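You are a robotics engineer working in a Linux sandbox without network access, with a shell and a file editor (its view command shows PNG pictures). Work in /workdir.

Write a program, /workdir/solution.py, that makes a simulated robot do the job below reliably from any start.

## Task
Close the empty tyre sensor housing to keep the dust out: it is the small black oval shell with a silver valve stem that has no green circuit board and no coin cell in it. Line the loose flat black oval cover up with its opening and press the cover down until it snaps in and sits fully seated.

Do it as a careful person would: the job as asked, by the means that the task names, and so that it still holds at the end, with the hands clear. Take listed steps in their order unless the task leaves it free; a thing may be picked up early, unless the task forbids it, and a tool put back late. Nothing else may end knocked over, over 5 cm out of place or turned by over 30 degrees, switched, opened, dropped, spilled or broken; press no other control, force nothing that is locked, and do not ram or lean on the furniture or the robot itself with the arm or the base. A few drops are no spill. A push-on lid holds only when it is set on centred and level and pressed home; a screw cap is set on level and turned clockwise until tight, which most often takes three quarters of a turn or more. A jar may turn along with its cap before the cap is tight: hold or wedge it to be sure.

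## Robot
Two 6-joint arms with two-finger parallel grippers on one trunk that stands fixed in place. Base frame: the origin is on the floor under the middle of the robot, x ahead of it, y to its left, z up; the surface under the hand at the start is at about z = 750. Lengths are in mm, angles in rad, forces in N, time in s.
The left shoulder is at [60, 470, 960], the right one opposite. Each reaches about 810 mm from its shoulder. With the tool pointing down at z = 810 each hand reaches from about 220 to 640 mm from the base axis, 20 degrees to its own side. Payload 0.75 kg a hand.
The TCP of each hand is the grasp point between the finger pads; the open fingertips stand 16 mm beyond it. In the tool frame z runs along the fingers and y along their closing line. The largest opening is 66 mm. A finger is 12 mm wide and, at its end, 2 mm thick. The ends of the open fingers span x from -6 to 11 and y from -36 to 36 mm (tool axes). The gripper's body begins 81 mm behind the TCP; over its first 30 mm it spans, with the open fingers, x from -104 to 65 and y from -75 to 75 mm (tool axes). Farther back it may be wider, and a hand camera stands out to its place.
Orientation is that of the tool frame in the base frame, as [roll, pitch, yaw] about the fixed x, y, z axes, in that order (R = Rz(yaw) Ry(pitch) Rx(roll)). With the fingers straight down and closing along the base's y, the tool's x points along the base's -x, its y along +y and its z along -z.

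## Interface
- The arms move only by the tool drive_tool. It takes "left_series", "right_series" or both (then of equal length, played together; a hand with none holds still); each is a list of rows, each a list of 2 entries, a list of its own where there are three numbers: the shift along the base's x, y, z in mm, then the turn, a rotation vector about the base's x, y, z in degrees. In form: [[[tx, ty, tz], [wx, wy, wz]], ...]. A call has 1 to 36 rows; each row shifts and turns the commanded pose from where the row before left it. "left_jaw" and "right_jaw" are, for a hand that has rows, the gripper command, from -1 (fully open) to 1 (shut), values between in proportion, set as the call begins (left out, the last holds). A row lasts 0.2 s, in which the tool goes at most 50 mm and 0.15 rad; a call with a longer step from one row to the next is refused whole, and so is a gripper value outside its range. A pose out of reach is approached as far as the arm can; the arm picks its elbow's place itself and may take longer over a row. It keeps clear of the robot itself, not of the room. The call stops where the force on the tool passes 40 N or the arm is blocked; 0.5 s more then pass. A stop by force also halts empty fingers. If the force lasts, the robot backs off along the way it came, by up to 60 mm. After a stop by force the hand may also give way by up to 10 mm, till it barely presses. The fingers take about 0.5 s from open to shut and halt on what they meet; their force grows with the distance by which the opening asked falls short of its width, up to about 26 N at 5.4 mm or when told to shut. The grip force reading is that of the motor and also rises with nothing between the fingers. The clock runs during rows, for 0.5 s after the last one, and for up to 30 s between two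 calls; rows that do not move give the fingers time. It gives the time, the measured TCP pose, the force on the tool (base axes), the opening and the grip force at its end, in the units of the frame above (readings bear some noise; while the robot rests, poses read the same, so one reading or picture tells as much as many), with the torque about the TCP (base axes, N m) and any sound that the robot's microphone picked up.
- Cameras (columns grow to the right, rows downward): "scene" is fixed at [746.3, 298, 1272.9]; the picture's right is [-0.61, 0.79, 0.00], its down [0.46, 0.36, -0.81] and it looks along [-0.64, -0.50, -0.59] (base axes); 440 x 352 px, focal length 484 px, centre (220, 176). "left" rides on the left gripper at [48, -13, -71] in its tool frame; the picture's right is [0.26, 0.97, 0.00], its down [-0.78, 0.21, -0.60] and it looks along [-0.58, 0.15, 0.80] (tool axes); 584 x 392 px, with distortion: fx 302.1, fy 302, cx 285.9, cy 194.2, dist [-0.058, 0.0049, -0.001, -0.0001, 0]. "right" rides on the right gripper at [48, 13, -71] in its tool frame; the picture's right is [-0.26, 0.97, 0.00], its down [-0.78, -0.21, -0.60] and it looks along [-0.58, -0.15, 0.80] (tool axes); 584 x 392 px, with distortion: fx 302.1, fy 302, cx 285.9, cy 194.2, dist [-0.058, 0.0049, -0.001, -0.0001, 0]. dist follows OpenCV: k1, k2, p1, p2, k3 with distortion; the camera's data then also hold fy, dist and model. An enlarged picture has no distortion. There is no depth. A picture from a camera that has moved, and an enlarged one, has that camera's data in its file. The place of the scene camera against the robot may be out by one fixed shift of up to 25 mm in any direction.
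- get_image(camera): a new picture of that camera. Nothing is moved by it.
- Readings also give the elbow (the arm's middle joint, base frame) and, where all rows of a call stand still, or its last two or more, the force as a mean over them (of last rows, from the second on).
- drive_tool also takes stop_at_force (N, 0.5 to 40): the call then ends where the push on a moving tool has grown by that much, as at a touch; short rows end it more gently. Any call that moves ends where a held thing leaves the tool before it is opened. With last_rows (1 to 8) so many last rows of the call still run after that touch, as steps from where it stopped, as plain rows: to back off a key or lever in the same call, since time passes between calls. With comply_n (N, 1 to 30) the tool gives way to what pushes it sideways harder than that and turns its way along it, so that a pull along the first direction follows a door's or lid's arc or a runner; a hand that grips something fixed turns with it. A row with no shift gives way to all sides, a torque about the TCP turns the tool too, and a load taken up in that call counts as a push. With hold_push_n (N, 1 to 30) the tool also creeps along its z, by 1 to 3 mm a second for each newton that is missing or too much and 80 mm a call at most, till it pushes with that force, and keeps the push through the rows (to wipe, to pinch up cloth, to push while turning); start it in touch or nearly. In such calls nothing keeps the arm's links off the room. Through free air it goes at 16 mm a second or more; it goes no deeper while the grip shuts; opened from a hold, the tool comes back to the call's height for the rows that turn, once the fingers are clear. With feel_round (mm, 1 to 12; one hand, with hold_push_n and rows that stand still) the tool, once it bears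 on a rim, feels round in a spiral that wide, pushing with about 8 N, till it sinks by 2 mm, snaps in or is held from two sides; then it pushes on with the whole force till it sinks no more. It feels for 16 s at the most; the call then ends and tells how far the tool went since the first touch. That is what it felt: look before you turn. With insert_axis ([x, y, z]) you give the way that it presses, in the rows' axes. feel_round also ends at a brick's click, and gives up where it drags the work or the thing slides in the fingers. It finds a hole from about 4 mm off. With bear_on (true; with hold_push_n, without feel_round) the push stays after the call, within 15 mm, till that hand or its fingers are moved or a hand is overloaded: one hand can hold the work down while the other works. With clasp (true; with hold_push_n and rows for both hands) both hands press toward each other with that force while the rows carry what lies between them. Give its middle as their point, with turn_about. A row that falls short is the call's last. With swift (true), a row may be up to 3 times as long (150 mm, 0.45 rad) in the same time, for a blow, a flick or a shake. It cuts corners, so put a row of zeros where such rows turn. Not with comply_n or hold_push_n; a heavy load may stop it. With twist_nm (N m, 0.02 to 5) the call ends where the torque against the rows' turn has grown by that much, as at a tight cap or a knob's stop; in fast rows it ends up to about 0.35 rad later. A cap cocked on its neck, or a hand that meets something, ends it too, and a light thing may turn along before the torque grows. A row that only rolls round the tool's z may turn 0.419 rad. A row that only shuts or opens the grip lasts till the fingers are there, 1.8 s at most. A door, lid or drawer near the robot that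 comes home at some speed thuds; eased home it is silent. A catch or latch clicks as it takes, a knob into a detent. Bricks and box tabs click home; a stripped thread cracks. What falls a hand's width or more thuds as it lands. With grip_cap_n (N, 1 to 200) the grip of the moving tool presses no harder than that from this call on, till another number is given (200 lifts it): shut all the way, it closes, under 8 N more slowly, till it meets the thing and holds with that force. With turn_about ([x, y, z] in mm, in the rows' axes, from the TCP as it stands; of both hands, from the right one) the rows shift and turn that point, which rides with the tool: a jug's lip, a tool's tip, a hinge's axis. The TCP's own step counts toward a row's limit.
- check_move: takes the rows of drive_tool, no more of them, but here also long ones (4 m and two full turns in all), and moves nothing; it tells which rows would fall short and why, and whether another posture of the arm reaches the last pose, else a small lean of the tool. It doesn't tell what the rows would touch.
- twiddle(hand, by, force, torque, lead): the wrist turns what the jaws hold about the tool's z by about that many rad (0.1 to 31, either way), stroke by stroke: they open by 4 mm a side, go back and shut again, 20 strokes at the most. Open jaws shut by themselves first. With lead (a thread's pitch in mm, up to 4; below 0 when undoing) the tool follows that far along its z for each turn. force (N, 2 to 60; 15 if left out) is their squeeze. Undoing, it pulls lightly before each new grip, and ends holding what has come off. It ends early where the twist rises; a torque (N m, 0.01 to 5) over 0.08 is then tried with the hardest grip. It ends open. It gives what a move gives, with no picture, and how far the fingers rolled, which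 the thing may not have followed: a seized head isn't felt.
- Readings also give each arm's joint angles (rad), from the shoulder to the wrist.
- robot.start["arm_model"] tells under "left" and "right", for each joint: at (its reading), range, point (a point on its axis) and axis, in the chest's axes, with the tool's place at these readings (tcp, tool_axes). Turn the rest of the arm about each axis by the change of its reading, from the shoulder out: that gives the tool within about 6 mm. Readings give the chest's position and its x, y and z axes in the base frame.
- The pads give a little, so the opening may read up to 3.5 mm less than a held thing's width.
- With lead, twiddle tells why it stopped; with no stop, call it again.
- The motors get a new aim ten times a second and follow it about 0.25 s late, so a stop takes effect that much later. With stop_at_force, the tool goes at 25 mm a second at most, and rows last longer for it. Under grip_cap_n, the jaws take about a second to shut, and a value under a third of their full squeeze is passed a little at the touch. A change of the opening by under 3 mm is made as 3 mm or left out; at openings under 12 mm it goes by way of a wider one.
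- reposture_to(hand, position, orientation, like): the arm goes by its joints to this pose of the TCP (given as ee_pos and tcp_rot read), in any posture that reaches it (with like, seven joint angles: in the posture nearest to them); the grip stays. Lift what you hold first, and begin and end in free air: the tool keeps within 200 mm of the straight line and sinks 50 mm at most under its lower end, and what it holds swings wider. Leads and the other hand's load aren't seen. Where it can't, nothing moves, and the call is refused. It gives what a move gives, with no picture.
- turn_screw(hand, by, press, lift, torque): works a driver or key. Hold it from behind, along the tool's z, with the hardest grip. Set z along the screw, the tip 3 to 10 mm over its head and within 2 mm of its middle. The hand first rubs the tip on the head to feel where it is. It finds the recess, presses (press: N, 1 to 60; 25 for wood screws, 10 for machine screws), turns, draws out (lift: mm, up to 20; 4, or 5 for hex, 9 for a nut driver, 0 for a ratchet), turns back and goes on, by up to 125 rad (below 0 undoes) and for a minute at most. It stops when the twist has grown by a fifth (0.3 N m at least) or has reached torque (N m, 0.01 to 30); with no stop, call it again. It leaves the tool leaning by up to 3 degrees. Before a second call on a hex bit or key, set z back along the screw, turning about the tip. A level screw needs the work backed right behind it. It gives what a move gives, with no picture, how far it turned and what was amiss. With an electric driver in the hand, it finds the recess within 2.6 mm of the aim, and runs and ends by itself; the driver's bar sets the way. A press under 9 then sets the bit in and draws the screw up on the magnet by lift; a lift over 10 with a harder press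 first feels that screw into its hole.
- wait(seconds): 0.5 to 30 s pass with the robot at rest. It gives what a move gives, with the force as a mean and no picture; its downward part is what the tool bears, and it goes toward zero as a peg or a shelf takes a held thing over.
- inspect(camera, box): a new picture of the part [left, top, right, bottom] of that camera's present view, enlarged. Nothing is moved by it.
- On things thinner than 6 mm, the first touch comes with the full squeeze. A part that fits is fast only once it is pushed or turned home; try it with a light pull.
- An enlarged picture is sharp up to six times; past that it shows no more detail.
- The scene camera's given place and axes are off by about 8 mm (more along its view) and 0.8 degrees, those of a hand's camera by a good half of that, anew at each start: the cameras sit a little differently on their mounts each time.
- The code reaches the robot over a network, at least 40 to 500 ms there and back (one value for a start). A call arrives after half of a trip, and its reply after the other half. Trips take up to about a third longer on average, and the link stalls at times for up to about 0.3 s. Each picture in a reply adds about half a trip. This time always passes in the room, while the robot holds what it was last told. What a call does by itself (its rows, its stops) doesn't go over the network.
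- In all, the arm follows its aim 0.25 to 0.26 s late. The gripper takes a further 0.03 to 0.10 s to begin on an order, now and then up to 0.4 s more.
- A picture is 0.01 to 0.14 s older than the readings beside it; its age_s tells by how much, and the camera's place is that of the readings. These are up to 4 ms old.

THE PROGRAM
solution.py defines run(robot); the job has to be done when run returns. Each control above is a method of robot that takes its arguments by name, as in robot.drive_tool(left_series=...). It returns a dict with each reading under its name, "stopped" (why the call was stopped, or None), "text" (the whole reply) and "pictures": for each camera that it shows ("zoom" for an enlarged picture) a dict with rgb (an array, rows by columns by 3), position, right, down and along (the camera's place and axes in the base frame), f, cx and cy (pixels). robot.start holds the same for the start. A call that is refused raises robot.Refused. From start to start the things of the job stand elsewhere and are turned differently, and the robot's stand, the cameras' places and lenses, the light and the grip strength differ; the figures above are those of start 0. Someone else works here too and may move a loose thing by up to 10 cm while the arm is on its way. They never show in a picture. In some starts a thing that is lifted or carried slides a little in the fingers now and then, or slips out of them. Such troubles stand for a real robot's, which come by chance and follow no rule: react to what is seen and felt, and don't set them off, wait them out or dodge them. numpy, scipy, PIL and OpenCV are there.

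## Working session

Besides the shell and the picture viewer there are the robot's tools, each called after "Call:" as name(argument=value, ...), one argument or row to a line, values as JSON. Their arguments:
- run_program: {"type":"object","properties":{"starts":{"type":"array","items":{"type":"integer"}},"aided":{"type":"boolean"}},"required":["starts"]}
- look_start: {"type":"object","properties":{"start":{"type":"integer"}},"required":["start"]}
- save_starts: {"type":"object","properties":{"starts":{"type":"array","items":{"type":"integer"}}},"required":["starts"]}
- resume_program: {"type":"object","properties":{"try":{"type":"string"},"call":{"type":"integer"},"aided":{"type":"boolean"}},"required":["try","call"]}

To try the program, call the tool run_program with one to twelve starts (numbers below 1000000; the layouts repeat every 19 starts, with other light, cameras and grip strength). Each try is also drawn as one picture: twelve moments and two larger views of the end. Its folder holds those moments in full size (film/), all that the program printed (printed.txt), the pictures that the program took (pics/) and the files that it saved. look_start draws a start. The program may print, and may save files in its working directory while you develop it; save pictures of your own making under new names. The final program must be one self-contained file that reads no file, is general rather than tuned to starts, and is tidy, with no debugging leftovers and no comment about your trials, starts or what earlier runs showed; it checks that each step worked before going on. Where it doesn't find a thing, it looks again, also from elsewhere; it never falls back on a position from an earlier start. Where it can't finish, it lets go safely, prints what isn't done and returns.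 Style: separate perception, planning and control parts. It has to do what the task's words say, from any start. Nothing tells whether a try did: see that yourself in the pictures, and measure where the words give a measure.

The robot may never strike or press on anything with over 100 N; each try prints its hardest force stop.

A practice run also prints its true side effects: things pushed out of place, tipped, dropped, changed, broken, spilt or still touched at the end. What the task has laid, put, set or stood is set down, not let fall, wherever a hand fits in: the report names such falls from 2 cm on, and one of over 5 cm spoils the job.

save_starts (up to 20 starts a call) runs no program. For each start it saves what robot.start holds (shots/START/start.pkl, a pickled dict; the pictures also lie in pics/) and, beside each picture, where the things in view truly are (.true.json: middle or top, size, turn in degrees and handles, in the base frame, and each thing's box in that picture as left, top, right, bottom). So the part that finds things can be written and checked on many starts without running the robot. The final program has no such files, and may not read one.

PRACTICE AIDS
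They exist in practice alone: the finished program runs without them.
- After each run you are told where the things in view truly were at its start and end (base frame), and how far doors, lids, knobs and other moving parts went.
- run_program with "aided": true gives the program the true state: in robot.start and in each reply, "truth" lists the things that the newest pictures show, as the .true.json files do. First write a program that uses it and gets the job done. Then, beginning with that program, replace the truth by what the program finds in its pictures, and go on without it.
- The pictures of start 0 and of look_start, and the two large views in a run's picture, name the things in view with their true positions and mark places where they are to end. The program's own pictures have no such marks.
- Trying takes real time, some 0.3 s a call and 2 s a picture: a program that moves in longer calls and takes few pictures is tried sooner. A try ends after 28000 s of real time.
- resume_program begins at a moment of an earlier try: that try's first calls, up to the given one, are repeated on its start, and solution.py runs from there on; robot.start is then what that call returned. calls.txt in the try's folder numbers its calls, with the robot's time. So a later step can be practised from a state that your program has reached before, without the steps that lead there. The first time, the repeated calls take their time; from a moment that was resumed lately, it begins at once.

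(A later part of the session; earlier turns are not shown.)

Call:
run_program(
  starts=[5,24,43,62,10,29,48,67],
  aided=true,
)

```text
start 5: the program ran to its end; ended at 326 s after 271 calls; force stops 1, the hardest at 40 N; side effects: none; picture: runs/059_start5/film.png
truly, at the start (base frame, mm): empty sensor housing middle [326.0, 21.0, 763.0], turned 22.0 degrees; valve nut middle [324.0, 34.0, 764.0], turned to 0.0 degrees (shut 0.0, open 720.0); sensor cover middle [450.0, 100.0, 751.0], turned -90.0 degrees; nail brush middle [540.0, 430.0, 767.0], turned -115.0 degrees; spares box lid middle [670.0, 176.0, 898.0], turned to -0.0 degrees (shut 0.0, open 150.0); spares box middle [672.0, 184.0, 825.0], turned -21.0 degrees; old coin cell middle [650.0, -156.0, 753.0], turned -77.0 degrees; sensor board middle [656.0, -181.0, 753.0], turned -77.0 degrees; zip bag flap middle [676.0, -56.0, 752.0], turned to -0.0 degrees (shut 0.0, open 120.0); zip bag middle [687.0, -70.0, 753.0], turned -90.0 degrees; sponge middle [615.0, 570.0, 766.0]; new coin cell middle [699.0, -85.0, 753.0], turned 28.0 degrees
truly, at the end (base frame, mm): empty sensor housing middle [326.0, 19.0, 763.0], turned 26.0 degrees; nail brush middle [540.0, 430.0, 767.0], turned -115.0 degrees; valve nut middle [323.0, 32.0, 764.0], turned to 0.0 degrees (shut 0.0, open 720.0); bare sensor board middle [572.0, -547.0, 753.0], turned -95.0 degrees; sensor cover middle [334.0, 2.0, 762.0], turned 22.0 degrees; tester button middle [600.0, -593.0, 774.0], slid to -0.0 (shut 0.0, open 2.0)
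truly, parts that move: valve nut turns from 0 (shut) to 720 (open) degrees: 0 at the start, 0 to 0 on the way, 0 at the end; spares box lid turns from 0 (shut) to 150 (open) degrees: -0 at the start, -0 to -0 on the way, -0 at the end; zip bag flap turns from 0 (shut) to 120 (open) degrees: -0 at the start, -0 to -0 on the way, -0 at the end; lamp switch slides from 0 (shut) to 12 (open) mm: 12 at the start, 12 to 12 on the way, 12 at the end; tester button slides from 0 (shut) to 2 (open) mm: -0 at the start, -0 to -0 on the way, -0 at the end; valve nut turns from 0 (shut) to 720 (open) degrees: 0 at the start, 0 to 0 on the way, 0 at the end; valve nut turns from 0 (shut) to 720 (open) degrees: 0 at the start, 0 to 0 on the way, 0 at the end; zip bag flap turns from 0 (shut) to 120 (open) degrees: -0 at the start, -0 to -0 on the way, -0 at the end
Setback: the left arm stopped in row 2 (left hand): the force on the tool passed its limit at 40 N (the readings are from after the stop); the commanded pose is now the measured one.

start 24: the program ran to its end; ended at 100 s after 73 calls; force stops 0; side effects: none; picture: runs/059_start24/film.png
truly, at the start (base frame, mm): empty sensor housing middle [326.0, 21.0, 763.0], turned 22.0 degrees; valve nut middle [324.0, 34.0, 764.0], turned to 0.0 degrees (shut 0.0, open 720.0); nail brush middle [540.0, 430.0, 767.0], turned -115.0 degrees; spares box lid middle [670.0, 176.0, 898.0], turned to -0.0 degrees (shut 0.0, open 150.0); sensor cover middle [450.0, 100.0, 751.0], turned -90.0 degrees; old coin cell middle [650.0, -156.0, 753.0], turned -77.0 degrees; spares box middle [672.0, 184.0, 825.0], turned -21.0 degrees; sensor board middle [656.0, -181.0, 753.0], turned -77.0 degrees; lamp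 switch middle [333.0, 586.0, 786.0], slid to 12.0 (shut 0.0, open 12.0); zip bag flap middle [676.0, -56.0, 752.0], turned to -0.0 degrees (shut 0.0, open 120.0); zip bag middle [687.0, -70.0, 753.0], turned -90.0 degrees; new coin cell middle [699.0, -85.0, 753.0], turned 28.0 degrees; zip bag flap middle [716.0, -157.0, 752.0], turned to -0.0 degrees (shut 0.0, open 120.0); new coin cell middle [734.0, -137.0, 755.0], turned -66.0 degrees; zip bag middle [725.0, -171.0, 753.0], turned -90.0 degrees; sponge middle [615.0, 570.0, 766.0]
truly, at the end (base frame, mm): empty sensor housing middle [328.0, 18.0, 763.0], turned 22.0 degrees; nail brush middle [540.0, 430.0, 767.0], turned -115.0 degrees; valve nut middle [326.0, 31.0, 764.0], turned to -0.0 degrees (shut 0.0, open 720.0); bare sensor board middle [572.0, -547.0, 753.0], turned -95.0 degrees; sensor cover middle [335.0, 0.0, 762.0], turned 18.0 degrees; tester button middle [600.0, -593.0, 774.0], slid to -0.0 (shut 0.0, open 2.0)
truly, parts that move: valve nut turns from 0 (shut) to 720 (open) degrees: 0 at the start, 0 to 0 on the way, -0 at the end; spares box lid turns from 0 (shut) to 150 (open) degrees: -0 at the start, -0 to -0 on the way, -0 at the end; lamp switch slides from 0 (shut) to 12 (open) mm: 12 at the start, 12 to 12 on the way, 12 at the end; zip bag flap turns from 0 (shut) to 120 (open) degrees: -0 at the start, -0 to -0 on the way, -0 at the end; zip bag flap turns from 0 (shut) to 120 (open) degrees: -0 at the start, -0 to -0 on the way, -0 at the end; tester button slides from 0 (shut) to 2 (open) mm: -0 at the start, -0 to -0 on the way, -0 at the end; zip bag flap turns from 0 (shut) to 120 (open) degrees: -0 at the start, -0 to -0 on the way, -0 at the end; valve nut turns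 from 0 (shut) to 720 (open) degrees: 0 at the start, 0 to 0 on the way, 0 at the end

start 43: the program ran to its end; ended at 81 s after 71 calls; force stops 0; side effects: none; picture: runs/059_start43/film.png
truly, at the start (base frame, mm): empty sensor housing middle [326.0, 21.0, 763.0], turned 22.0 degrees; sensor cover middle [450.0, 100.0, 751.0], turned -90.0 degrees; valve nut middle [324.0, 34.0, 764.0], turned to 0.0 degrees (shut 0.0, open 720.0); spares box lid middle [670.0, 176.0, 898.0], turned to -0.0 degrees (shut 0.0, open 150.0); nail brush middle [540.0, 430.0, 767.0], turned -115.0 degrees; spares box middle [672.0, 185.0, 825.0], turned -21.0 degrees; sponge middle [615.0, 570.0, 766.0]
truly, at the end (base frame, mm): empty sensor housing middle [326.0, 19.0, 763.0], turned 22.0 degrees; valve nut middle [325.0, 33.0, 764.0], turned to 0.0 degrees (shut 0.0, open 720.0); bare sensor board middle [572.0, -547.0, 753.0], turned -95.0 degrees; sensor cover middle [334.0, 1.0, 762.0], turned 25.0 degrees; tester button middle [600.0, -593.0, 774.0], slid to -0.0 (shut 0.0, open 2.0)
truly, parts that move: valve nut turns from 0 (shut) to 720 (open) degrees: 0 at the start, 0 to 0 on the way, 0 at the end; spares box lid turns from 0 (shut) to 150 (open) degrees: -0 at the start, -0 to -0 on the way, -0 at the end; lamp switch slides from 0 (shut) to 12 (open) mm: 12 at the start, 12 to 12 on the way, 12 at the end; tester button slides from 0 (shut) to 2 (open) mm: -0 at the start, -0 to -0 on the way, -0 at the end; zip bag flap turns from 0 (shut) to 120 (open) degrees: -0 at the start, -0 to -0 on the way, -0 at the end; valve nut turns from 0 (shut) to 720 (open) degrees: 0 at the start, 0 to 0 on the way, 0 at the end; valve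 nut turns from 0 (shut) to 720 (open) degrees: 0 at the start, 0 to 0 on the way, 0 at the end; zip bag flap turns from 0 (shut) to 120 (open) degrees: -0 at the start, -0 to -0 on the way, -0 at the end

start 62: the program ran to its end; ended at 141 s after 94 calls; force stops 0; side effects: none; picture: runs/059_start62/film.png
truly, at the start (base frame, mm): empty sensor housing middle [326.0, 21.0, 763.0], turned 22.0 degrees; valve nut middle [324.0, 34.0, 764.0], turned to 0.0 degrees (shut 0.0, open 720.0); sensor cover middle [450.0, 100.0, 751.0], turned -90.0 degrees; old coin cell middle [650.0, -156.0, 753.0], turned -77.0 degrees; sensor board middle [656.0, -180.0, 753.0], turned -77.0 degrees; spares box lid middle [670.0, 176.0, 898.0], turned to -0.0 degrees (shut 0.0, open 150.0); zip bag flap middle [676.0, -56.0, 752.0], turned to -0.0 degrees (shut 0.0, open 120.0); zip bag middle [687.0, -70.0, 753.0], turned -90.0 degrees; new coin cell middle [699.0, -84.0, 753.0], turned 28.0 degrees; zip bag flap middle [716.0, -157.0, 752.0], turned to -0.0 degrees (shut 0.0, open 120.0); nail brush middle [540.0, 430.0, 767.0], turned -115.0 degrees; new coin cell middle [734.0, -137.0, 755.0], turned -65.0 degrees; zip bag middle [725.0, -171.0, 753.0], turned -90.0 degrees; spares box middle [672.0, 185.0, 825.0], turned -21.0 degrees; zip bag middle [749.0, -123.0, 755.0], turned -90.0 degrees; new coin cell middle [738.0, -184.0, 753.0], turned -132.0 degrees
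truly, at the end (base frame, mm): empty sensor housing middle [326.0, 21.0, 763.0], turned 23.0 degrees; nail brush middle [540.0, 430.0, 767.0], turned -115.0 degrees; valve nut middle [324.0, 34.0, 764.0], turned to 0.0 degrees (shut 0.0, open 720.0); bare sensor board middle [572.0, -547.0, 753.0], turned -95.0 degrees; sensor cover middle [333.0, 4.0, 762.0], turned 27.0 degrees; tester button middle [600.0, -593.0, 774.0], slid to -0.0 (shut 0.0, open 2.0)
truly, parts that move: valve nut turns from 0 (shut) to 720 (open) degrees: 0 at the start, 0 to 0 on the way, 0 at the end; spares box lid turns from 0 (shut) to 150 (open) degrees: -0 at the start, -0 to -0 on the way, -0 at the end; zip bag flap turns from 0 (shut) to 120 (open) degrees: -0 at the start, -0 to -0 on the way, -0 at the end; zip bag flap turns from 0 (shut) to 120 (open) degrees: -0 at the start, -0 to -0 on the way, -0 at the end; lamp switch slides from 0 (shut) to 12 (open) mm: 12 at the start, 12 to 12 on the way, 12 at the end; zip bag flap turns from 0 (shut) to 120 (open) degrees: -0 at the start, -0 to -0 on the way, -0 at the end; tester button slides from 0 (shut) to 2 (open) mm: -0 at the start, -0 to -0 on the way, -0 at the end; zip bag flap turns from 0 (shut) to 120 (open) degrees: -0 at the start, -0 to -0 on the way, -0 at the end

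start 10: the program ran to its end; ended at 361 s after 303 calls; force stops 0; side effects: none; picture: runs/059_start10/film.png
truly, at the start (base frame, mm): empty sensor housing middle [334.0, 29.0, 763.0], turned -104.0 degrees; valve nut middle [345.0, 23.0, 764.0], turned to 0.0 degrees (shut 0.0, open 720.0); sensor cover middle [400.0, 100.0, 751.0], turned -90.0 degrees; spares box lid middle [620.0, 176.0, 898.0], turned to -0.0 degrees (shut 0.0, open 150.0); nail brush middle [490.0, 430.0, 767.0], turned -115.0 degrees; spares box middle [622.0, 184.0, 825.0], turned -21.0 degrees; thread spool middle [629.0, 203.0, 774.0], turned -90.0 degrees; old coin cell middle [600.0, -156.0, 753.0], turned -77.0 degrees; zip bag flap middle [626.0, -56.0, 752.0], turned to -0.0 degrees (shut 0.0, open 120.0); sensor board middle [606.0, -181.0, 753.0], turned -77.0 degrees; zip bag middle [637.0, -70.0, 753.0], turned -90.0 degrees; new coin cell middle [649.0, -85.0, 753.0], turned 28.0 degrees; sponge middle [565.0, 570.0, 766.0]; zip bag flap middle [666.0, -157.0, 752.0], turned to -0.0 degrees (shut 0.0, open 120.0); old coin cell middle [696.0, -13.0, 755.0], turned -83.0 degrees; new coin cell middle [684.0, -137.0, 755.0], turned -66.0 degrees
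truly, at the end (base frame, mm): empty sensor housing middle [328.0, 30.0, 763.0], turned -113.0 degrees; bare sensor board middle [522.0, -547.0, 753.0], turned -95.0 degrees; sensor cover middle [310.0, 37.0, 761.0], turned -113.0 degrees; sponge middle [565.0, 570.0, 766.0]; tester button middle [550.0, -593.0, 774.0], slid to -0.0 (shut 0.0, open 2.0); spares box lid middle [620.0, 176.0, 898.0], turned to -0.0 degrees (shut 0.0, open 150.0); valve nut middle [338.0, 22.0, 764.0], turned to 0.0 degrees (shut 0.0, open 720.0); marker pen middle [490.0, 680.0, 759.0], turned -15.0 degrees; spares box middle [622.0, 184.0, 825.0], turned -21.0 degrees
truly, parts that move: valve nut turns from 0 (shut) to 720 (open) degrees: 0 at the start, 0 to 0 on the way, 0 at the end; spares box lid turns from 0 (shut) to 150 (open) degrees: -0 at the start, -0 to -0 on the way, -0 at the end; zip bag flap turns from 0 (shut) to 120 (open) degrees: -0 at the start, -0 to -0 on the way, -0 at the end; zip bag flap turns from 0 (shut) to 120 (open) degrees: -0 at the start, -0 to -0 on the way, -0 at the end; lamp switch slides from 0 (shut) to 12 (open) mm: 12 at the start, 12 to 12 on the way, 12 at the end; tester button slides from 0 (shut) to 2 (open) mm: -0 at the start, -0 to -0 on the way, -0 at the end; zip bag flap turns from 0 (shut) to 120 (open) degrees: -0 at the start, -0 to -0 on the way, -0 at the end; valve nut turns from 0 (shut) to 720 (open) degrees: 0 at the start, 0 to 0 on the way, 0 at the end
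Setback: the cover did not snap in.
Setback: the left arm stopped in row 4 (left hand): the held thing left the tool; the commanded pose is now the measured one.

start 29: the program ran to its end; ended at 87 s after 79 calls; force stops 0; side effects: none; picture: runs/059_start29/film.png
truly, at the start (base frame, mm): empty sensor housing middle [334.0, 29.0, 763.0], turned -104.0 degrees; valve nut middle [345.0, 23.0, 764.0], turned to 0.0 degrees (shut 0.0, open 720.0); nail brush middle [490.0, 430.0, 767.0], turned -115.0 degrees; spares box lid middle [620.0, 176.0, 898.0], turned to -0.0 degrees (shut 0.0, open 150.0); sensor cover middle [400.0, 100.0, 751.0], turned -90.0 degrees; spares box middle [622.0, 184.0, 825.0], turned -21.0 degrees; lamp switch middle [283.0, 586.0, 786.0], slid to 12.0 (shut 0.0, open 12.0); old coin cell middle [600.0, -156.0, 753.0], turned -77.0 degrees; sensor board middle [606.0, -181.0, 753.0], turned -77.0 degrees; zip bag flap middle [626.0, -56.0, 752.0], turned to -0.0 degrees (shut 0.0, open 120.0); zip bag middle [637.0, -70.0, 753.0], turned -90.0 degrees; new coin cell middle [649.0, -85.0, 753.0], turned 28.0 degrees; sponge middle [565.0, 570.0, 766.0]; zip bag flap middle [666.0, -157.0, 752.0], turned to -0.0 degrees (shut 0.0, open 120.0); new coin cell middle [684.0, -137.0, 755.0], turned -66.0 degrees; zip bag middle [675.0, -171.0, 753.0], turned -90.0 degrees
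truly, at the end (base frame, mm): empty sensor housing middle [335.0, 26.0, 763.0], turned -104.0 degrees; lamp switch middle [283.0, 586.0, 786.0], slid to 12.0 (shut 0.0, open 12.0); nail brush middle [490.0, 430.0, 767.0], turned -115.0 degrees; bare sensor board middle [522.0, -547.0, 753.0], turned -95.0 degrees; sponge middle [565.0, 570.0, 766.0]; sensor cover middle [317.0, 30.0, 762.0], turned -106.0 degrees; spares box lid middle [620.0, 176.0, 898.0], turned to -0.0 degrees (shut 0.0, open 150.0); valve nut middle [347.0, 19.0, 764.0], turned to 0.0 degrees (shut 0.0, open 720.0); marker pen middle [490.0, 680.0, 759.0], turned -15.0 degrees; spares box middle [622.0, 184.0, 825.0], turned -21.0 degrees
truly, parts that move: valve nut turns from 0 (shut) to 720 (open) degrees: 0 at the start, 0 to 0 on the way, 0 at the end; spares box lid turns from 0 (shut) to 150 (open) degrees: -0 at the start, -0 to -0 on the way, -0 at the end; lamp switch slides from 0 (shut) to 12 (open) mm: 12 at the start, 12 to 12 on the way, 12 at the end; zip bag flap turns from 0 (shut) to 120 (open) degrees: -0 at the start, -0 to -0 on the way, -0 at the end; zip bag flap turns from 0 (shut) to 120 (open) degrees: -0 at the start, -0 to -0 on the way, -0 at the end; tester button slides from 0 (shut) to 2 (open) mm: -0 at the start, -0 to -0 on the way, -0 at the end; valve nut turns from 0 (shut) to 720 (open) degrees: 0 at the start, 0 to 0 on the way, 0 at the end; zip bag flap turns from 0 (shut) to 120 (open) degrees: -0 at the start, -0 to -0 on the way, -0 at the end

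start 48: the program ran to its end; ended at 74 s after 72 calls; force stops 0; side effects: none; picture: runs/059_start48/film.png
truly, at the start (base frame, mm): empty sensor housing middle [334.0, 29.0, 763.0], turned -104.0 degrees; valve nut middle [345.0, 23.0, 764.0], turned to 0.0 degrees (shut 0.0, open 720.0); sensor cover middle [400.0, 100.0, 751.0], turned -90.0 degrees; spares box lid middle [620.0, 176.0, 898.0], turned to -0.0 degrees (shut 0.0, open 150.0); nail brush middle [490.0, 430.0, 767.0], turned -115.0 degrees; spares box middle [622.0, 185.0, 825.0], turned -21.0 degrees; old coin cell middle [600.0, -156.0, 753.0], turned -77.0 degrees; zip bag flap middle [626.0, -56.0, 752.0], turned to -0.0 degrees (shut 0.0, open 120.0); sensor board middle [606.0, -180.0, 753.0], turned -77.0 degrees; zip bag middle [637.0, -70.0, 753.0], turned -90.0 degrees; new coin cell middle [649.0, -84.0, 753.0], turned 28.0 degrees; lamp switch middle [283.0, 586.0, 786.0], slid to 12.0 (shut 0.0, open 12.0); zip bag flap middle [666.0, -157.0, 752.0], turned to -0.0 degrees (shut 0.0, open 120.0); new coin cell middle [684.0, -137.0, 755.0], turned -65.0 degrees
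truly, at the end (base frame, mm): empty sensor housing middle [332.0, 30.0, 763.0], turned -104.0 degrees; lamp switch middle [283.0, 586.0, 786.0], slid to 12.0 (shut 0.0, open 12.0); nail brush middle [490.0, 430.0, 767.0], turned -115.0 degrees; bare sensor board middle [522.0, -547.0, 753.0], turned -95.0 degrees; sponge middle [565.0, 570.0, 766.0]; sensor cover middle [314.0, 35.0, 761.0], turned -104.0 degrees; spares box lid middle [620.0, 176.0, 898.0], turned to -0.0 degrees (shut 0.0, open 150.0); valve nut middle [344.0, 24.0, 764.0], turned to 0.0 degrees (shut 0.0, open 720.0); marker pen middle [490.0, 680.0, 759.0], turned -15.0 degrees; spares box middle [622.0, 185.0, 825.0], turned -21.0 degrees
truly, parts that move: valve nut turns from 0 (shut) to 720 (open) degrees: 0 at the start, 0 to 0 on the way, 0 at the end; spares box lid turns from 0 (shut) to 150 (open) degrees: -0 at the start, -0 to -0 on the way, -0 at the end; zip bag flap turns from 0 (shut) to 120 (open) degrees: -0 at the start, -0 to -0 on the way, -0 at the end; lamp switch slides from 0 (shut) to 12 (open) mm: 12 at the start, 12 to 12 on the way, 12 at the end; zip bag flap turns from 0 (shut) to 120 (open) degrees: -0 at the start, -0 to -0 on the way, -0 at the end; valve nut turns from 0 (shut) to 720 (open) degrees: 0 at the start, 0 to 0 on the way, 0 at the end; valve nut turns from 0 (shut) to 720 (open) degrees: 0 at the start, 0 to 0 on the way, 0 at the end; zip bag flap turns from 0 (shut) to 120 (open) degrees: -0 at the start, -0 to -0 on the way, -0 at the end

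start 67: the program ran to its end; ended at 97 s after 72 calls; force stops 0; side effects: none; picture: runs/059_start67/film.png
truly, at the start (base frame, mm): empty sensor housing middle [334.0, 29.0, 763.0], turned -104.0 degrees; nail brush middle [490.0, 430.0, 767.0], turned -115.0 degrees; spares box lid middle [620.0, 176.0, 898.0], turned to -0.0 degrees (shut 0.0, open 150.0); sensor cover middle [400.0, 100.0, 751.0], turned -90.0 degrees; valve nut middle [345.0, 23.0, 764.0], turned to 0.0 degrees (shut 0.0, open 720.0); spares box middle [622.0, 185.0, 825.0], turned -21.0 degrees; sponge middle [565.0, 570.0, 766.0]; old coin cell middle [600.0, -156.0, 753.0], turned -77.0 degrees
truly, at the end (base frame, mm): empty sensor housing middle [334.0, 29.0, 763.0], turned -104.0 degrees; bare sensor board middle [522.0, -547.0, 753.0], turned -95.0 degrees; tester button middle [550.0, -593.0, 774.0], slid to -0.0 (shut 0.0, open 2.0); sensor cover middle [315.0, 34.0, 762.0], turned -107.0 degrees; spares box lid middle [620.0, 176.0, 898.0], turned to -0.0 degrees (shut 0.0, open 150.0); valve nut middle [345.0, 23.0, 764.0], turned to 0.0 degrees (shut 0.0, open 720.0); new coin cell middle [511.0, -652.0, 753.0], turned -50.0 degrees; marker pen middle [490.0, 680.0, 759.0], turned -15.0 degrees; spares box middle [622.0, 185.0, 825.0], turned -21.0 degrees
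truly, parts that move: spares box lid turns from 0 (shut) to 150 (open) degrees: -0 at the start, -0 to -0 on the way, -0 at the end; valve nut turns from 0 (shut) to 720 (open) degrees: 0 at the start, 0 to 0 on the way, 0 at the end; lamp switch slides from 0 (shut) to 12 (open) mm: 12 at the start, 12 to 12 on the way, 12 at the end; tester button slides from 0 (shut) to 2 (open) mm: -0 at the start, -0 to -0 on the way, -0 at the end; valve nut turns from 0 (shut) to 720 (open) degrees: 0 at the start, 0 to 0 on the way, 0 at the end; zip bag flap turns from 0 (shut) to 120 (open) degrees: -0 at the start, -0 to -0 on the way, -0 at the end; valve nut turns from 0 (shut) to 720 (open) degrees: 0 at the start, 0 to 0 on the way, 0 at the end; valve nut turns from 0 (shut) to 720 (open) degrees: 0 at the start, 0 to 0 on the way, 0 at the end
```

```bash
cd /workdir && wc -l src/*.py && cat mk.sh && cat src/e_job.py src/f_run.py
```

```text
  141 src/a_geom.py
  412 src/b_vision.py
  137 src/c_plan.py
  268 src/d_arm.py
  437 src/e_job.py
   15 src/f_run.py
 1410 total
#!/bin/bash
cat src/[a-z]_*.py "$@" > solution.py


# ---------------------------------------------------------------- the job

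class Job:
    """The steps of the job; one hand works at a time while the other is parked."""

    LOOKOUTS = [(250, 110), (360, 120), (300, 20), (400, 220), (220, 220)]

    def __init__(self, robot):
        self.robot = robot
        self.hands = [Hand(robot, "left"), Hand(robot, "right")]
        self.hand = self.hands[0]
        self.poses = {}
        self.rim = None
        self.home = None
        self.setback = None
        self.closed = False

    # ---- moving between places

    def prepare(self):
        for hand in self.hands:
            hand.anchor()
            self.park(hand)
            hand.mount = locate_camera([hand.start_picture, hand.picture()], hand.mount, hand.opening)

    def park(self, hand):
        self.go_high(hand, upright(250, np.copysign(380, hand.shoulder[1, 3]), 950, 180))

    def stand_clear(self):
        self.park(self.hand)

    def go_high(self, hand, tips):
        """Go to a pose well over the table with the empty hand wide open; its skew is unknown there."""
        hand.rise(TRANSIT_HEIGHT)
        hand.skew = frame()
        hand.travel(leaning(tips, hand.shoulder), FULL_OPENING)

    def use(self, hand):
        if hand is not self.hand:
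            self.stand_clear()
        self.hand = hand

    def closer(self):
        """The hand that is to close the housing."""
        return min(self.hands, key=lambda hand: closing_effort(self.poses[HOUSING], self.poses[COVER], hand.shoulder))

    # ---- looking

    def pose(self, part):
        """A part's last measured pose, end for end if need be so that it points the same way as the hand."""
        return aligned(self.poses[part], self.hand.tips[:3, 0])

    def scan(self, wanted):
        """Look for the wanted parts all over the hand's view; gives those that are still missing."""
        hand, seen = self.hand, {}
        table = shift(440, 0, TABLE_HEIGHT + 6)
        for guess in search_ovals(hand.view(hand.picture()), table, (200, 360), range(0, 180, 12), 2.0, 5):
            view = hand.close_up(30, guess)
            for part in wanted:
                pose = None if part in seen else LOCATE[part](view, guess @ shift(z=part.height - 6), 14)
                if pose is not None:
                    seen[part] = inverse(hand.tips) @ pose
                    break
            if len(seen) == len(wanted):
                break
        if HOUSING in seen:
            housing = hand.level_by(hand.tips @ seen[HOUSING], 1.0)
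            self.home = housing if self.home is None else self.home
        self.poses.update({part: level(hand.tips @ pose) for part, pose in seen.items()})
        return [part for part in wanted if part not in seen]

    def survey(self):
        """Look for the empty housing and the cover from as many lookouts as it takes; gives what stays missing."""
        missing = [HOUSING, COVER]
        for x, y in self.LOOKOUTS:
            for hand in sorted(self.hands, key=lambda hand: hand is not self.hand):
                self.use(hand)
                self.go_high(hand, upright(x, np.copysign(y, hand.shoulder[1, 3]), 980, 180))
                missing = self.scan(missing)
                if not missing:
                    return missing
        return missing

    def sight(self, part, reach):
        """Measure a part from where the hand is, and level the hand by it if it is sure to lie level."""
        hand = self.hand
        view = hand.past_cover(hand.close_up(reach + 5, self.poses[part]))
        pose = LOCATE[part](view, self.poses[part], reach)
        if pose is None:
            raise Missing(f"the {part.name} is not where it was")
        if part is HOUSING and hand.held is None:
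            self.rim = learn_rim(view, pose)
        if part is not RESTING_COVER:
            pose = hand.level_by(pose, 1.0 if part is HOUSING or reach > 20 else 0.5)
        self.poses[part] = pose

    def go_over(self, part):
        above = facing(self.poses[part], self.hand.shoulder) @ shift(45, 0, TRANSIT_HEIGHT - part.height)
        self.go_high(self.hand, above)

    def overlook(self, part):
        """Go over a part with the empty hand and measure it from there."""
        self.go_over(part)
        try:
            self.sight(part, 40)
        except Missing:
            if part is HOUSING or self.scan([part]):
                raise
            self.go_over(part)
            self.sight(part, 40)

    # ---- sliding things with the shut fingertips

    def bear_on(self, place, way=(0, 0, 0)):
        """Set the fingertips lightly on a place, leaning so that they can go on by `way`."""
        hand = self.hand
        hand.settle(shift(z=13) @ leaning(place, hand.shoulder, way), 1.2, 2.5, 1.5)
        hand.land()

    def slide(self, part, spot, way):
        """Set the shut fingertips on a spot in a part's frame, measuring it on the way down, and slide them."""
        hand = self.hand
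        for height, reach in ((60, 30), (35, 8)):
            in_view = level(self.pose(part) @ shift(max(spot[0], -15), spot[1]))
            hand.travel(shift(z=height) @ leaning(in_view, hand.shoulder, way), 40)
            self.sight(part, reach)
        hand.grip(0)
        self.bear_on(level(self.pose(part) @ shift(*spot)), way)
        hand.touch(way)
        self.poses[part] = shift(*way) @ self.poses[part]
        hand.withdraw()

    def draw_nearer(self, part):
        """Go over a part, and if need be draw it within reach: the housing by its floor, the cover from behind."""
        for _ in range(3):
            self.overlook(part)
            way = way_in(self.poses[part], self.hand.shoulder)
            if not way.any():
                return
            self.slide(part, (0, 0, -8) if part is HOUSING else behind(self.pose(part), way), way)
        raise Setback(f"the {part.name} would not come nearer")

    # ---- handling the cover

    def pick_up(self):
        """Take the cover from the table by its long edges, near the end that faces the hand's camera."""
        hand = self.hand
        for height, reach in ((45, 15), (20, 8)):
            hand.travel(self.pose(COVER) @ shift(GRIP_PLACE, 0, height), 39)
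            self.sight(COVER, reach)
        for _ in range(3):
            hand.settle(self.pose(COVER) @ shift(GRIP_PLACE, 0, 8), 0.8, 2, 0.5)
            self.sight(COVER, 4)
            if span(hand.tips, self.pose(COVER) @ shift(GRIP_PLACE)) < 1.5:
                break
        hand.land()
        self.sight(COVER, 4)
        if abs(hand.pinch()) > 0.9:
            hand.loosen()
            raise Setback("the fingers missed the cover")
        self.lift(self.pose(COVER))
        self.measure_hold()

    def straddle(self, part, place):
        """Set the open fingers down on both sides of a cover at the housing, `place` along from its middle."""
        hand = self.hand
        for height, reach in ((60, 20), (32, 10)):
            hand.travel(leaning(level(self.pose(part)) @ shift(place, 0, height), hand.shoulder), 40)
            self.sight(part, reach)
        self.bear_on(level(self.pose(part)) @ shift(place))
        hand.touch()

    def take_off(self, place):
        """Take the cover from on or by the housing. Fingers that shut on the housing climb until they clear its rim."""
        hand = self.hand
        self.straddle(RESTING_COVER, place)
        excess = hand.pinch()
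        over_rim = shift(z=HOUSING.height) @ hand.tips
        for _ in range(5):
            if excess < 0.9:
                break
            hand.loosen()
            hand.withdraw()
            hand.settle(shift(z=4) @ over_rim, 1.2, 2, 1.5)
            hand.settle(over_rim, 1.2, 0.3, 1.5)
            excess = hand.pinch()
            over_rim = shift(z=0.6) @ over_rim
        if not -5 < excess < 0.9:
            hand.loosen()
            raise Setback("the fingers missed the cover at the housing")
        self.lift(self.pose(RESTING_COVER))

    def lift(self, cover):
        hand = self.hand
        hand.held = shift((inverse(hand.tips) @ cover)[0, 3], 0, 2)
        hand.withdraw()

    def measure_hold(self):
        """Find how the cover sits in the fingers."""
        hand = self.hand
        held = locate_held_cover(hand.close_up(10, hand.tips @ hand.held), hand.tips, hand.held)
        if held is None or held[2, 2] < np.cos(np.radians(15)):
            raise Setback("the cover sits badly in the fingers")
        hand.held = held

    def holds_fast(self, view):
        """Whether the cover still sits in the fingers as it did."""
        view = view.without(self.poses[HOUSING], hull_of(HOUSING, 1), STEM)
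        return not has_slid(view, self.hand.tips @ self.hand.held)

    def carry(self, goal):
        """Take the held cover to carrying height over a pose."""
        hand = self.hand
        above = goal @ inverse(hand.held)
        above[2, 3] = TABLE_HEIGHT + CARRY_HEIGHT
        for pose in carry_path(hand.tips, above):
            hand.travel(leaning(pose, hand.shoulder))

    def put_down(self, margin, hands):
        """Lay the held cover on a spot that these hands reach, `margin` clear of the housing's last known place."""
        hand, shoulders = self.hand, [each.shoulder for each in hands]
        spot = facing(free_spot(self.poses[HOUSING], margin, shoulders, hand.tips), hand.shoulder)
        self.carry(spot)
        hand.travel(spot @ shift(z=14) @ inverse(hand.held))
        hand.land()
        self.poses[COVER] = level(hand.tips @ hand.held)
        hand.held = None
        hand.grip(40)
        hand.withdraw()

    def fetch(self):
        """Bring the cover within the hand's reach if need be, and pick it up."""
        self.draw_nearer(COVER)
        if clearance(self.poses[HOUSING], self.poses[COVER]) < 5:
            raise Setback("the cover lies too near the housing")
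        self.pick_up()

    def find_crowded(self, missing):
        """Look closely for a cover on or by the housing, where either may hide the other; tells if it is too near."""
        hand, guess = self.hand, self.poses[HOUSING]
        self.go_over(HOUSING)
        view = hand.close_up(75, guess)
        cover = locate_resting_cover(view, guess, 75)
        if cover is None:
            return False
        housing = locate_covered_housing(view, cover, guess)
        if housing is None and HOUSING not in missing:
            raise Missing("the housing is not where it was")
        if housing is None:
            housing = aligned(level(cover), guess[:3, 0]) @ shift(z=-COVER.height)
        self.poses[HOUSING], self.poses[RESTING_COVER] = housing, facing(level(cover), hand.shoulder)
        return clearance(housing, cover) < ELBOW_ROOM

    def separate(self):
        """Get the cover away from the housing: lay it aside, or shove it where the fingers have no room."""
        hand, housing, cover = self.hand, self.poses[HOUSING], self.poses[RESTING_COVER]
        hand.travel(leaning(cover @ shift(z=85), hand.shoulder))
        self.sight(RESTING_COVER, 30)
        place = grip_place(housing, cover)
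        if place is None:
            self.slide(RESTING_COVER, *shove(housing, cover))
        else:
            self.take_off(place)
            self.put_down(45, [hand])

    def take_stock(self):
        """Find both parts, and see to it that the cover lies flat on the table with room for the fingers."""
        for _ in range(4):
            missing = self.survey()
            if not missing and clearance(self.poses[HOUSING], self.poses[COVER]) > ELBOW_ROOM:
                return
            if len(self.poses) > 1:
                self.use(self.closer())
                if self.find_crowded(missing):
                    self.separate()
                    continue
            if missing:
                raise Setback(f"the {missing[0].name} was not found")
            return
        raise Setback("the cover lies too near the housing")

    # ---- closing the housing

    def hover(self, ahead, gap):
        """The pose of the fingertips with the held cover `gap` over the rim and `ahead` of the opening."""
        return leaning(hovering(self.pose(HOUSING) @ shift(-ahead), self.hand.held, gap), self.hand.shoulder)

    def watch(self):
        """Follow the housing's rim past the held cover's end; tells whether the cover still sits as it did."""
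        hand = self.hand
        view = hand.close_up(8, self.poses[HOUSING], hand.tips @ hand.held)
        if not self.holds_fast(view):
            return False
        housing = follow_rim(hand.past_cover(view), self.rim, self.poses[HOUSING], 4)
        if housing is not None:
            self.poses[HOUSING] = housing
        return True

    def lined_up(self):
        hand = self.hand
        along, across = misalignment(hand.tips @ hand.held, self.pose(HOUSING))
        return along < 0.8 and across < 0.6 and abs(hand.tips[2, 3] - self.hover(0, RELEASE_GAP)[2, 3]) < 2.5

    def descend(self):
        """From over the housing, line the cover up just over the opening; tells if it stayed put in the fingers."""
        hand = self.hand
        for ahead, gap in ((12, 17), (2, 12)):
            hand.travel(self.hover(ahead, gap))
            if not self.watch():
                return False
        hand.relax()
        for count in range(1, 81):
            hand.nudge(self.hover(0.3, RELEASE_GAP))
            if self.lined_up() or count % 8 == 0:
                if not self.watch():
                    return False
                if self.lined_up():
                    return True
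        raise Setback("the cover would not line up")

    def line_up(self):
        """Carry the held cover to the housing and line it up."""
        hand = self.hand
        self.carry(facing(self.poses[HOUSING], hand.shoulder) @ shift(-35))
        self.sight(HOUSING, 30)
        for _ in range(4):
            hand.travel(self.hover(28, 22))
            if not self.holds_fast(hand.close_up(10, hand.tips @ hand.held)):
                self.measure_hold()
                hand.travel(self.hover(28, 22))
            self.sight(HOUSING, 10)
            if self.descend():
                return
            hand.travel(self.hover(0, 22))
        raise Setback("the cover keeps sliding in the fingers")

    def set_on(self):
        """Let the cover go, and check that it lies in line with the opening."""
        hand, housing = self.hand, self.pose(HOUSING)
        hand.held = None
        hand.grip(34)
        view = hand.close_up(7, housing)
        cover, share = fit_cover(view, housing @ shift(z=COVER.height), [2, 2, 0.1, 0.2, 0.2, 3], (3, 1.5, 0.7, 0.5))
        along, across = misalignment(cover, housing)
        if share < 0.3 or along > 1.8 or across > 1.5 or not looks_plain(view, cover):
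            raise Setback("the cover lies askew on the housing")

    def press(self):
        """Press on the cover's middle with the shut fingers, harder by steps, until it snaps in."""
        hand, middle = self.hand, self.pose(HOUSING) @ shift(z=COVER.height)
        hand.travel(shift(z=14) @ hand.tips)
        hand.travel(leaning(middle @ shift(z=20), hand.shoulder), 0)
        hand.heard = ""
        self.poses[SEATED_COVER] = middle
        self.bear_on(middle)
        added = 0
        while added < 24 and not self.closed:
            hand.press_harder(3)
            added += 3
            self.closed = "snap" in hand.heard
        hand.press_harder(3)
        self.closed = "snap" in hand.heard
        hand.press_harder(-added - 3)
        hand.withdraw()
        if not self.closed:
            raise Setback("the cover did not snap in")

    def close_housing(self):
        if self.closed:
            return
        self.take_stock()
        closer = self.closer()
        self.use(closer)
        self.draw_nearer(HOUSING)
        if overreach(self.poses[COVER], closer.shoulder) > 12:
            self.use(min(self.hands, key=lambda hand: overreach(self.poses[COVER], hand.shoulder)))
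            self.fetch()
            self.put_down(35, self.hands)
            self.use(closer)
            self.draw_nearer(HOUSING)
        self.fetch()
        self.line_up()
        self.set_on()
        self.press()

    # ---- leaving the closed housing as it was first seen

    def turn_back(self):
        """If the closed housing has come to lie turned, turn it back on the table by its long sides."""
        hand = self.hand
        for _ in range(3):
            angle = twist_home(self.poses[SEATED_COVER], self.home)
            if abs(angle) < 20:
                return
            self.straddle(SEATED_COVER, TURN_PLACE)
            hand.grip(0, 7)
            hand.touch(twist=angle)
            self.poses[SEATED_COVER] = self.poses[SEATED_COVER] @ turn(Z, angle)
            hand.grip(50)
            hand.withdraw()
            self.overlook(SEATED_COVER)
        raise Setback("the housing would not turn back")

    def slide_back(self):
        """If the closed housing is out of its place, slide it back by its cover."""
        for _ in range(3):
            way = way_home(self.poses[SEATED_COVER], self.home, self.hand.shoulder)
            if np.linalg.norm(way) < 25:
                return
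            self.slide(SEATED_COVER, (0, 0, 0), way)
            self.overlook(SEATED_COVER)
        raise Setback("the housing would not slide back")

    # ---- setbacks

    def recover(self):
        """Get the hand clear after a setback, and lay a cover that is still held where the housing can't be."""
        hand = self.hand
        hand.withdraw()
        if hand.held is not None and hand.opening > 20:
            self.put_down(135 if isinstance(self.setback, Missing) else 45, [hand])
        hand.held = self.setback = None

    def persist(self, step, attempts):
        """Try a step until it works, recovering after each setback; tells whether it did."""
        for _ in range(attempts):
            try:
                if self.setback is not None:
                    self.recover()
                step()
                return True
            except (Setback, self.robot.Refused) as setback:
                print(f"Setback: {setback}.")
                self.setback = setback
        return False


def run(robot):
    job = Job(robot)
    if job.persist(job.prepare, 3):
        job.persist(job.close_housing, 12)
    if job.closed:
        if not job.persist(job.turn_back, 2):
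            print("Not done: the housing is closed, but not turned back as it lay.")
        if not job.persist(job.slide_back, 3):
            print("Not done: the housing is closed, but not back in its place.")
    else:
        print("Not done: the cover has not snapped into the housing.")
    if not job.persist(job.stand_clear, 3):
        print("Not done: the hand could not be parked.")
```

```bash
cd /workdir && ls -d runs/059* ; grep -hE "OFFSET|INSPECT|snap" runs/059_*/dbg.txt | cut -c1-220 | head -80
```

```text
runs/059_start10
runs/059_start24
runs/059_start29
runs/059_start43
runs/059_start48
runs/059_start5
runs/059_start62
runs/059_start67
OFFSET [-1.1  -2.23  0.    0.    0.    0.64]
   INSPECT [-2.65 -1.96  2.53 -0.18 -0.83  0.88] (np.float64(2.651855922810668), np.float64(2.418798423075362))
SETBACK the cover did not snap in
OFFSET [ 2.39 -1.89  0.    0.    0.   -2.31]
   INSPECT [-0.22 -0.44  2.56  0.42  0.81 -2.01] (np.float64(0.2158016619303993), np.float64(1.493319419525382))
   call 296 drive_tool ['heard: snap'] None
OFFSET [ 1.89 -0.42  0.    0.    0.   -2.56]
   INSPECT [-0.77  0.19  2.43  0.02 -0.56 -3.96] (np.float64(0.7712296734512165), np.float64(2.2676238651886917))
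   call 65 drive_tool ['heard: snap'] None
OFFSET [ 0.61  0.29  0.    0.    0.   -2.57]
   INSPECT [-0.56 -0.45  2.57  0.33 -0.09 -2.6 ] (np.float64(0.5597708118193836), np.float64(1.8140672405159823))
   call 72 drive_tool ['heard: snap'] None
OFFSET [0.03 0.97 0.   0.   0.   3.28]
   INSPECT [-0.6   0.75  2.46 -0.36 -0.22  2.63] (np.float64(0.5976645305347006), np.float64(2.1311679214759622))
   call 64 drive_tool ['heard: snap'] None
OFFSET [ 0.93  1.52  0.    0.    0.   -0.28]
   INSPECT [ 0.39  1.51  2.67  0.19  0.32 -0.47] (np.float64(0.3947382126713279), np.float64(1.7524665360018568))
   call 64 drive_tool ['heard: snap'] None
OFFSET [-2.45 -0.38  0.    0.    0.    4.2 ]
   INSPECT [-3.2   0.4   2.49  0.28 -0.29  3.02] (np.float64(3.2002908240593246), np.float64(1.9837656058931414))
OFFSET [ 1.88 -1.19  0.    0.    0.   -3.64]
   INSPECT [-1.32  0.22  2.51  0.15 -0.18 -3.41] (np.float64(1.3193384968443524), np.float64(2.0057440074135995))
   call 263 drive_tool ['heard: snap'] None
OFFSET [-1.26 -0.31  0.    0.    0.    5.01]
   INSPECT [-0.89  0.05  2.49 -0.09  0.03  5.18] (np.float64(0.8889707126811572), np.float64(2.759142936952587))
   call 88 drive_tool ['heard: snap'] None
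OFFSET [ 0.73  0.5   0.    0.    0.   -3.18]
   INSPECT [ 0.1  -0.08  2.71  0.18  1.31 -3.09] (np.float64(0.09810324675297011), np.float64(1.694990702556714))
   call 65 drive_tool ['heard: snap'] None
```

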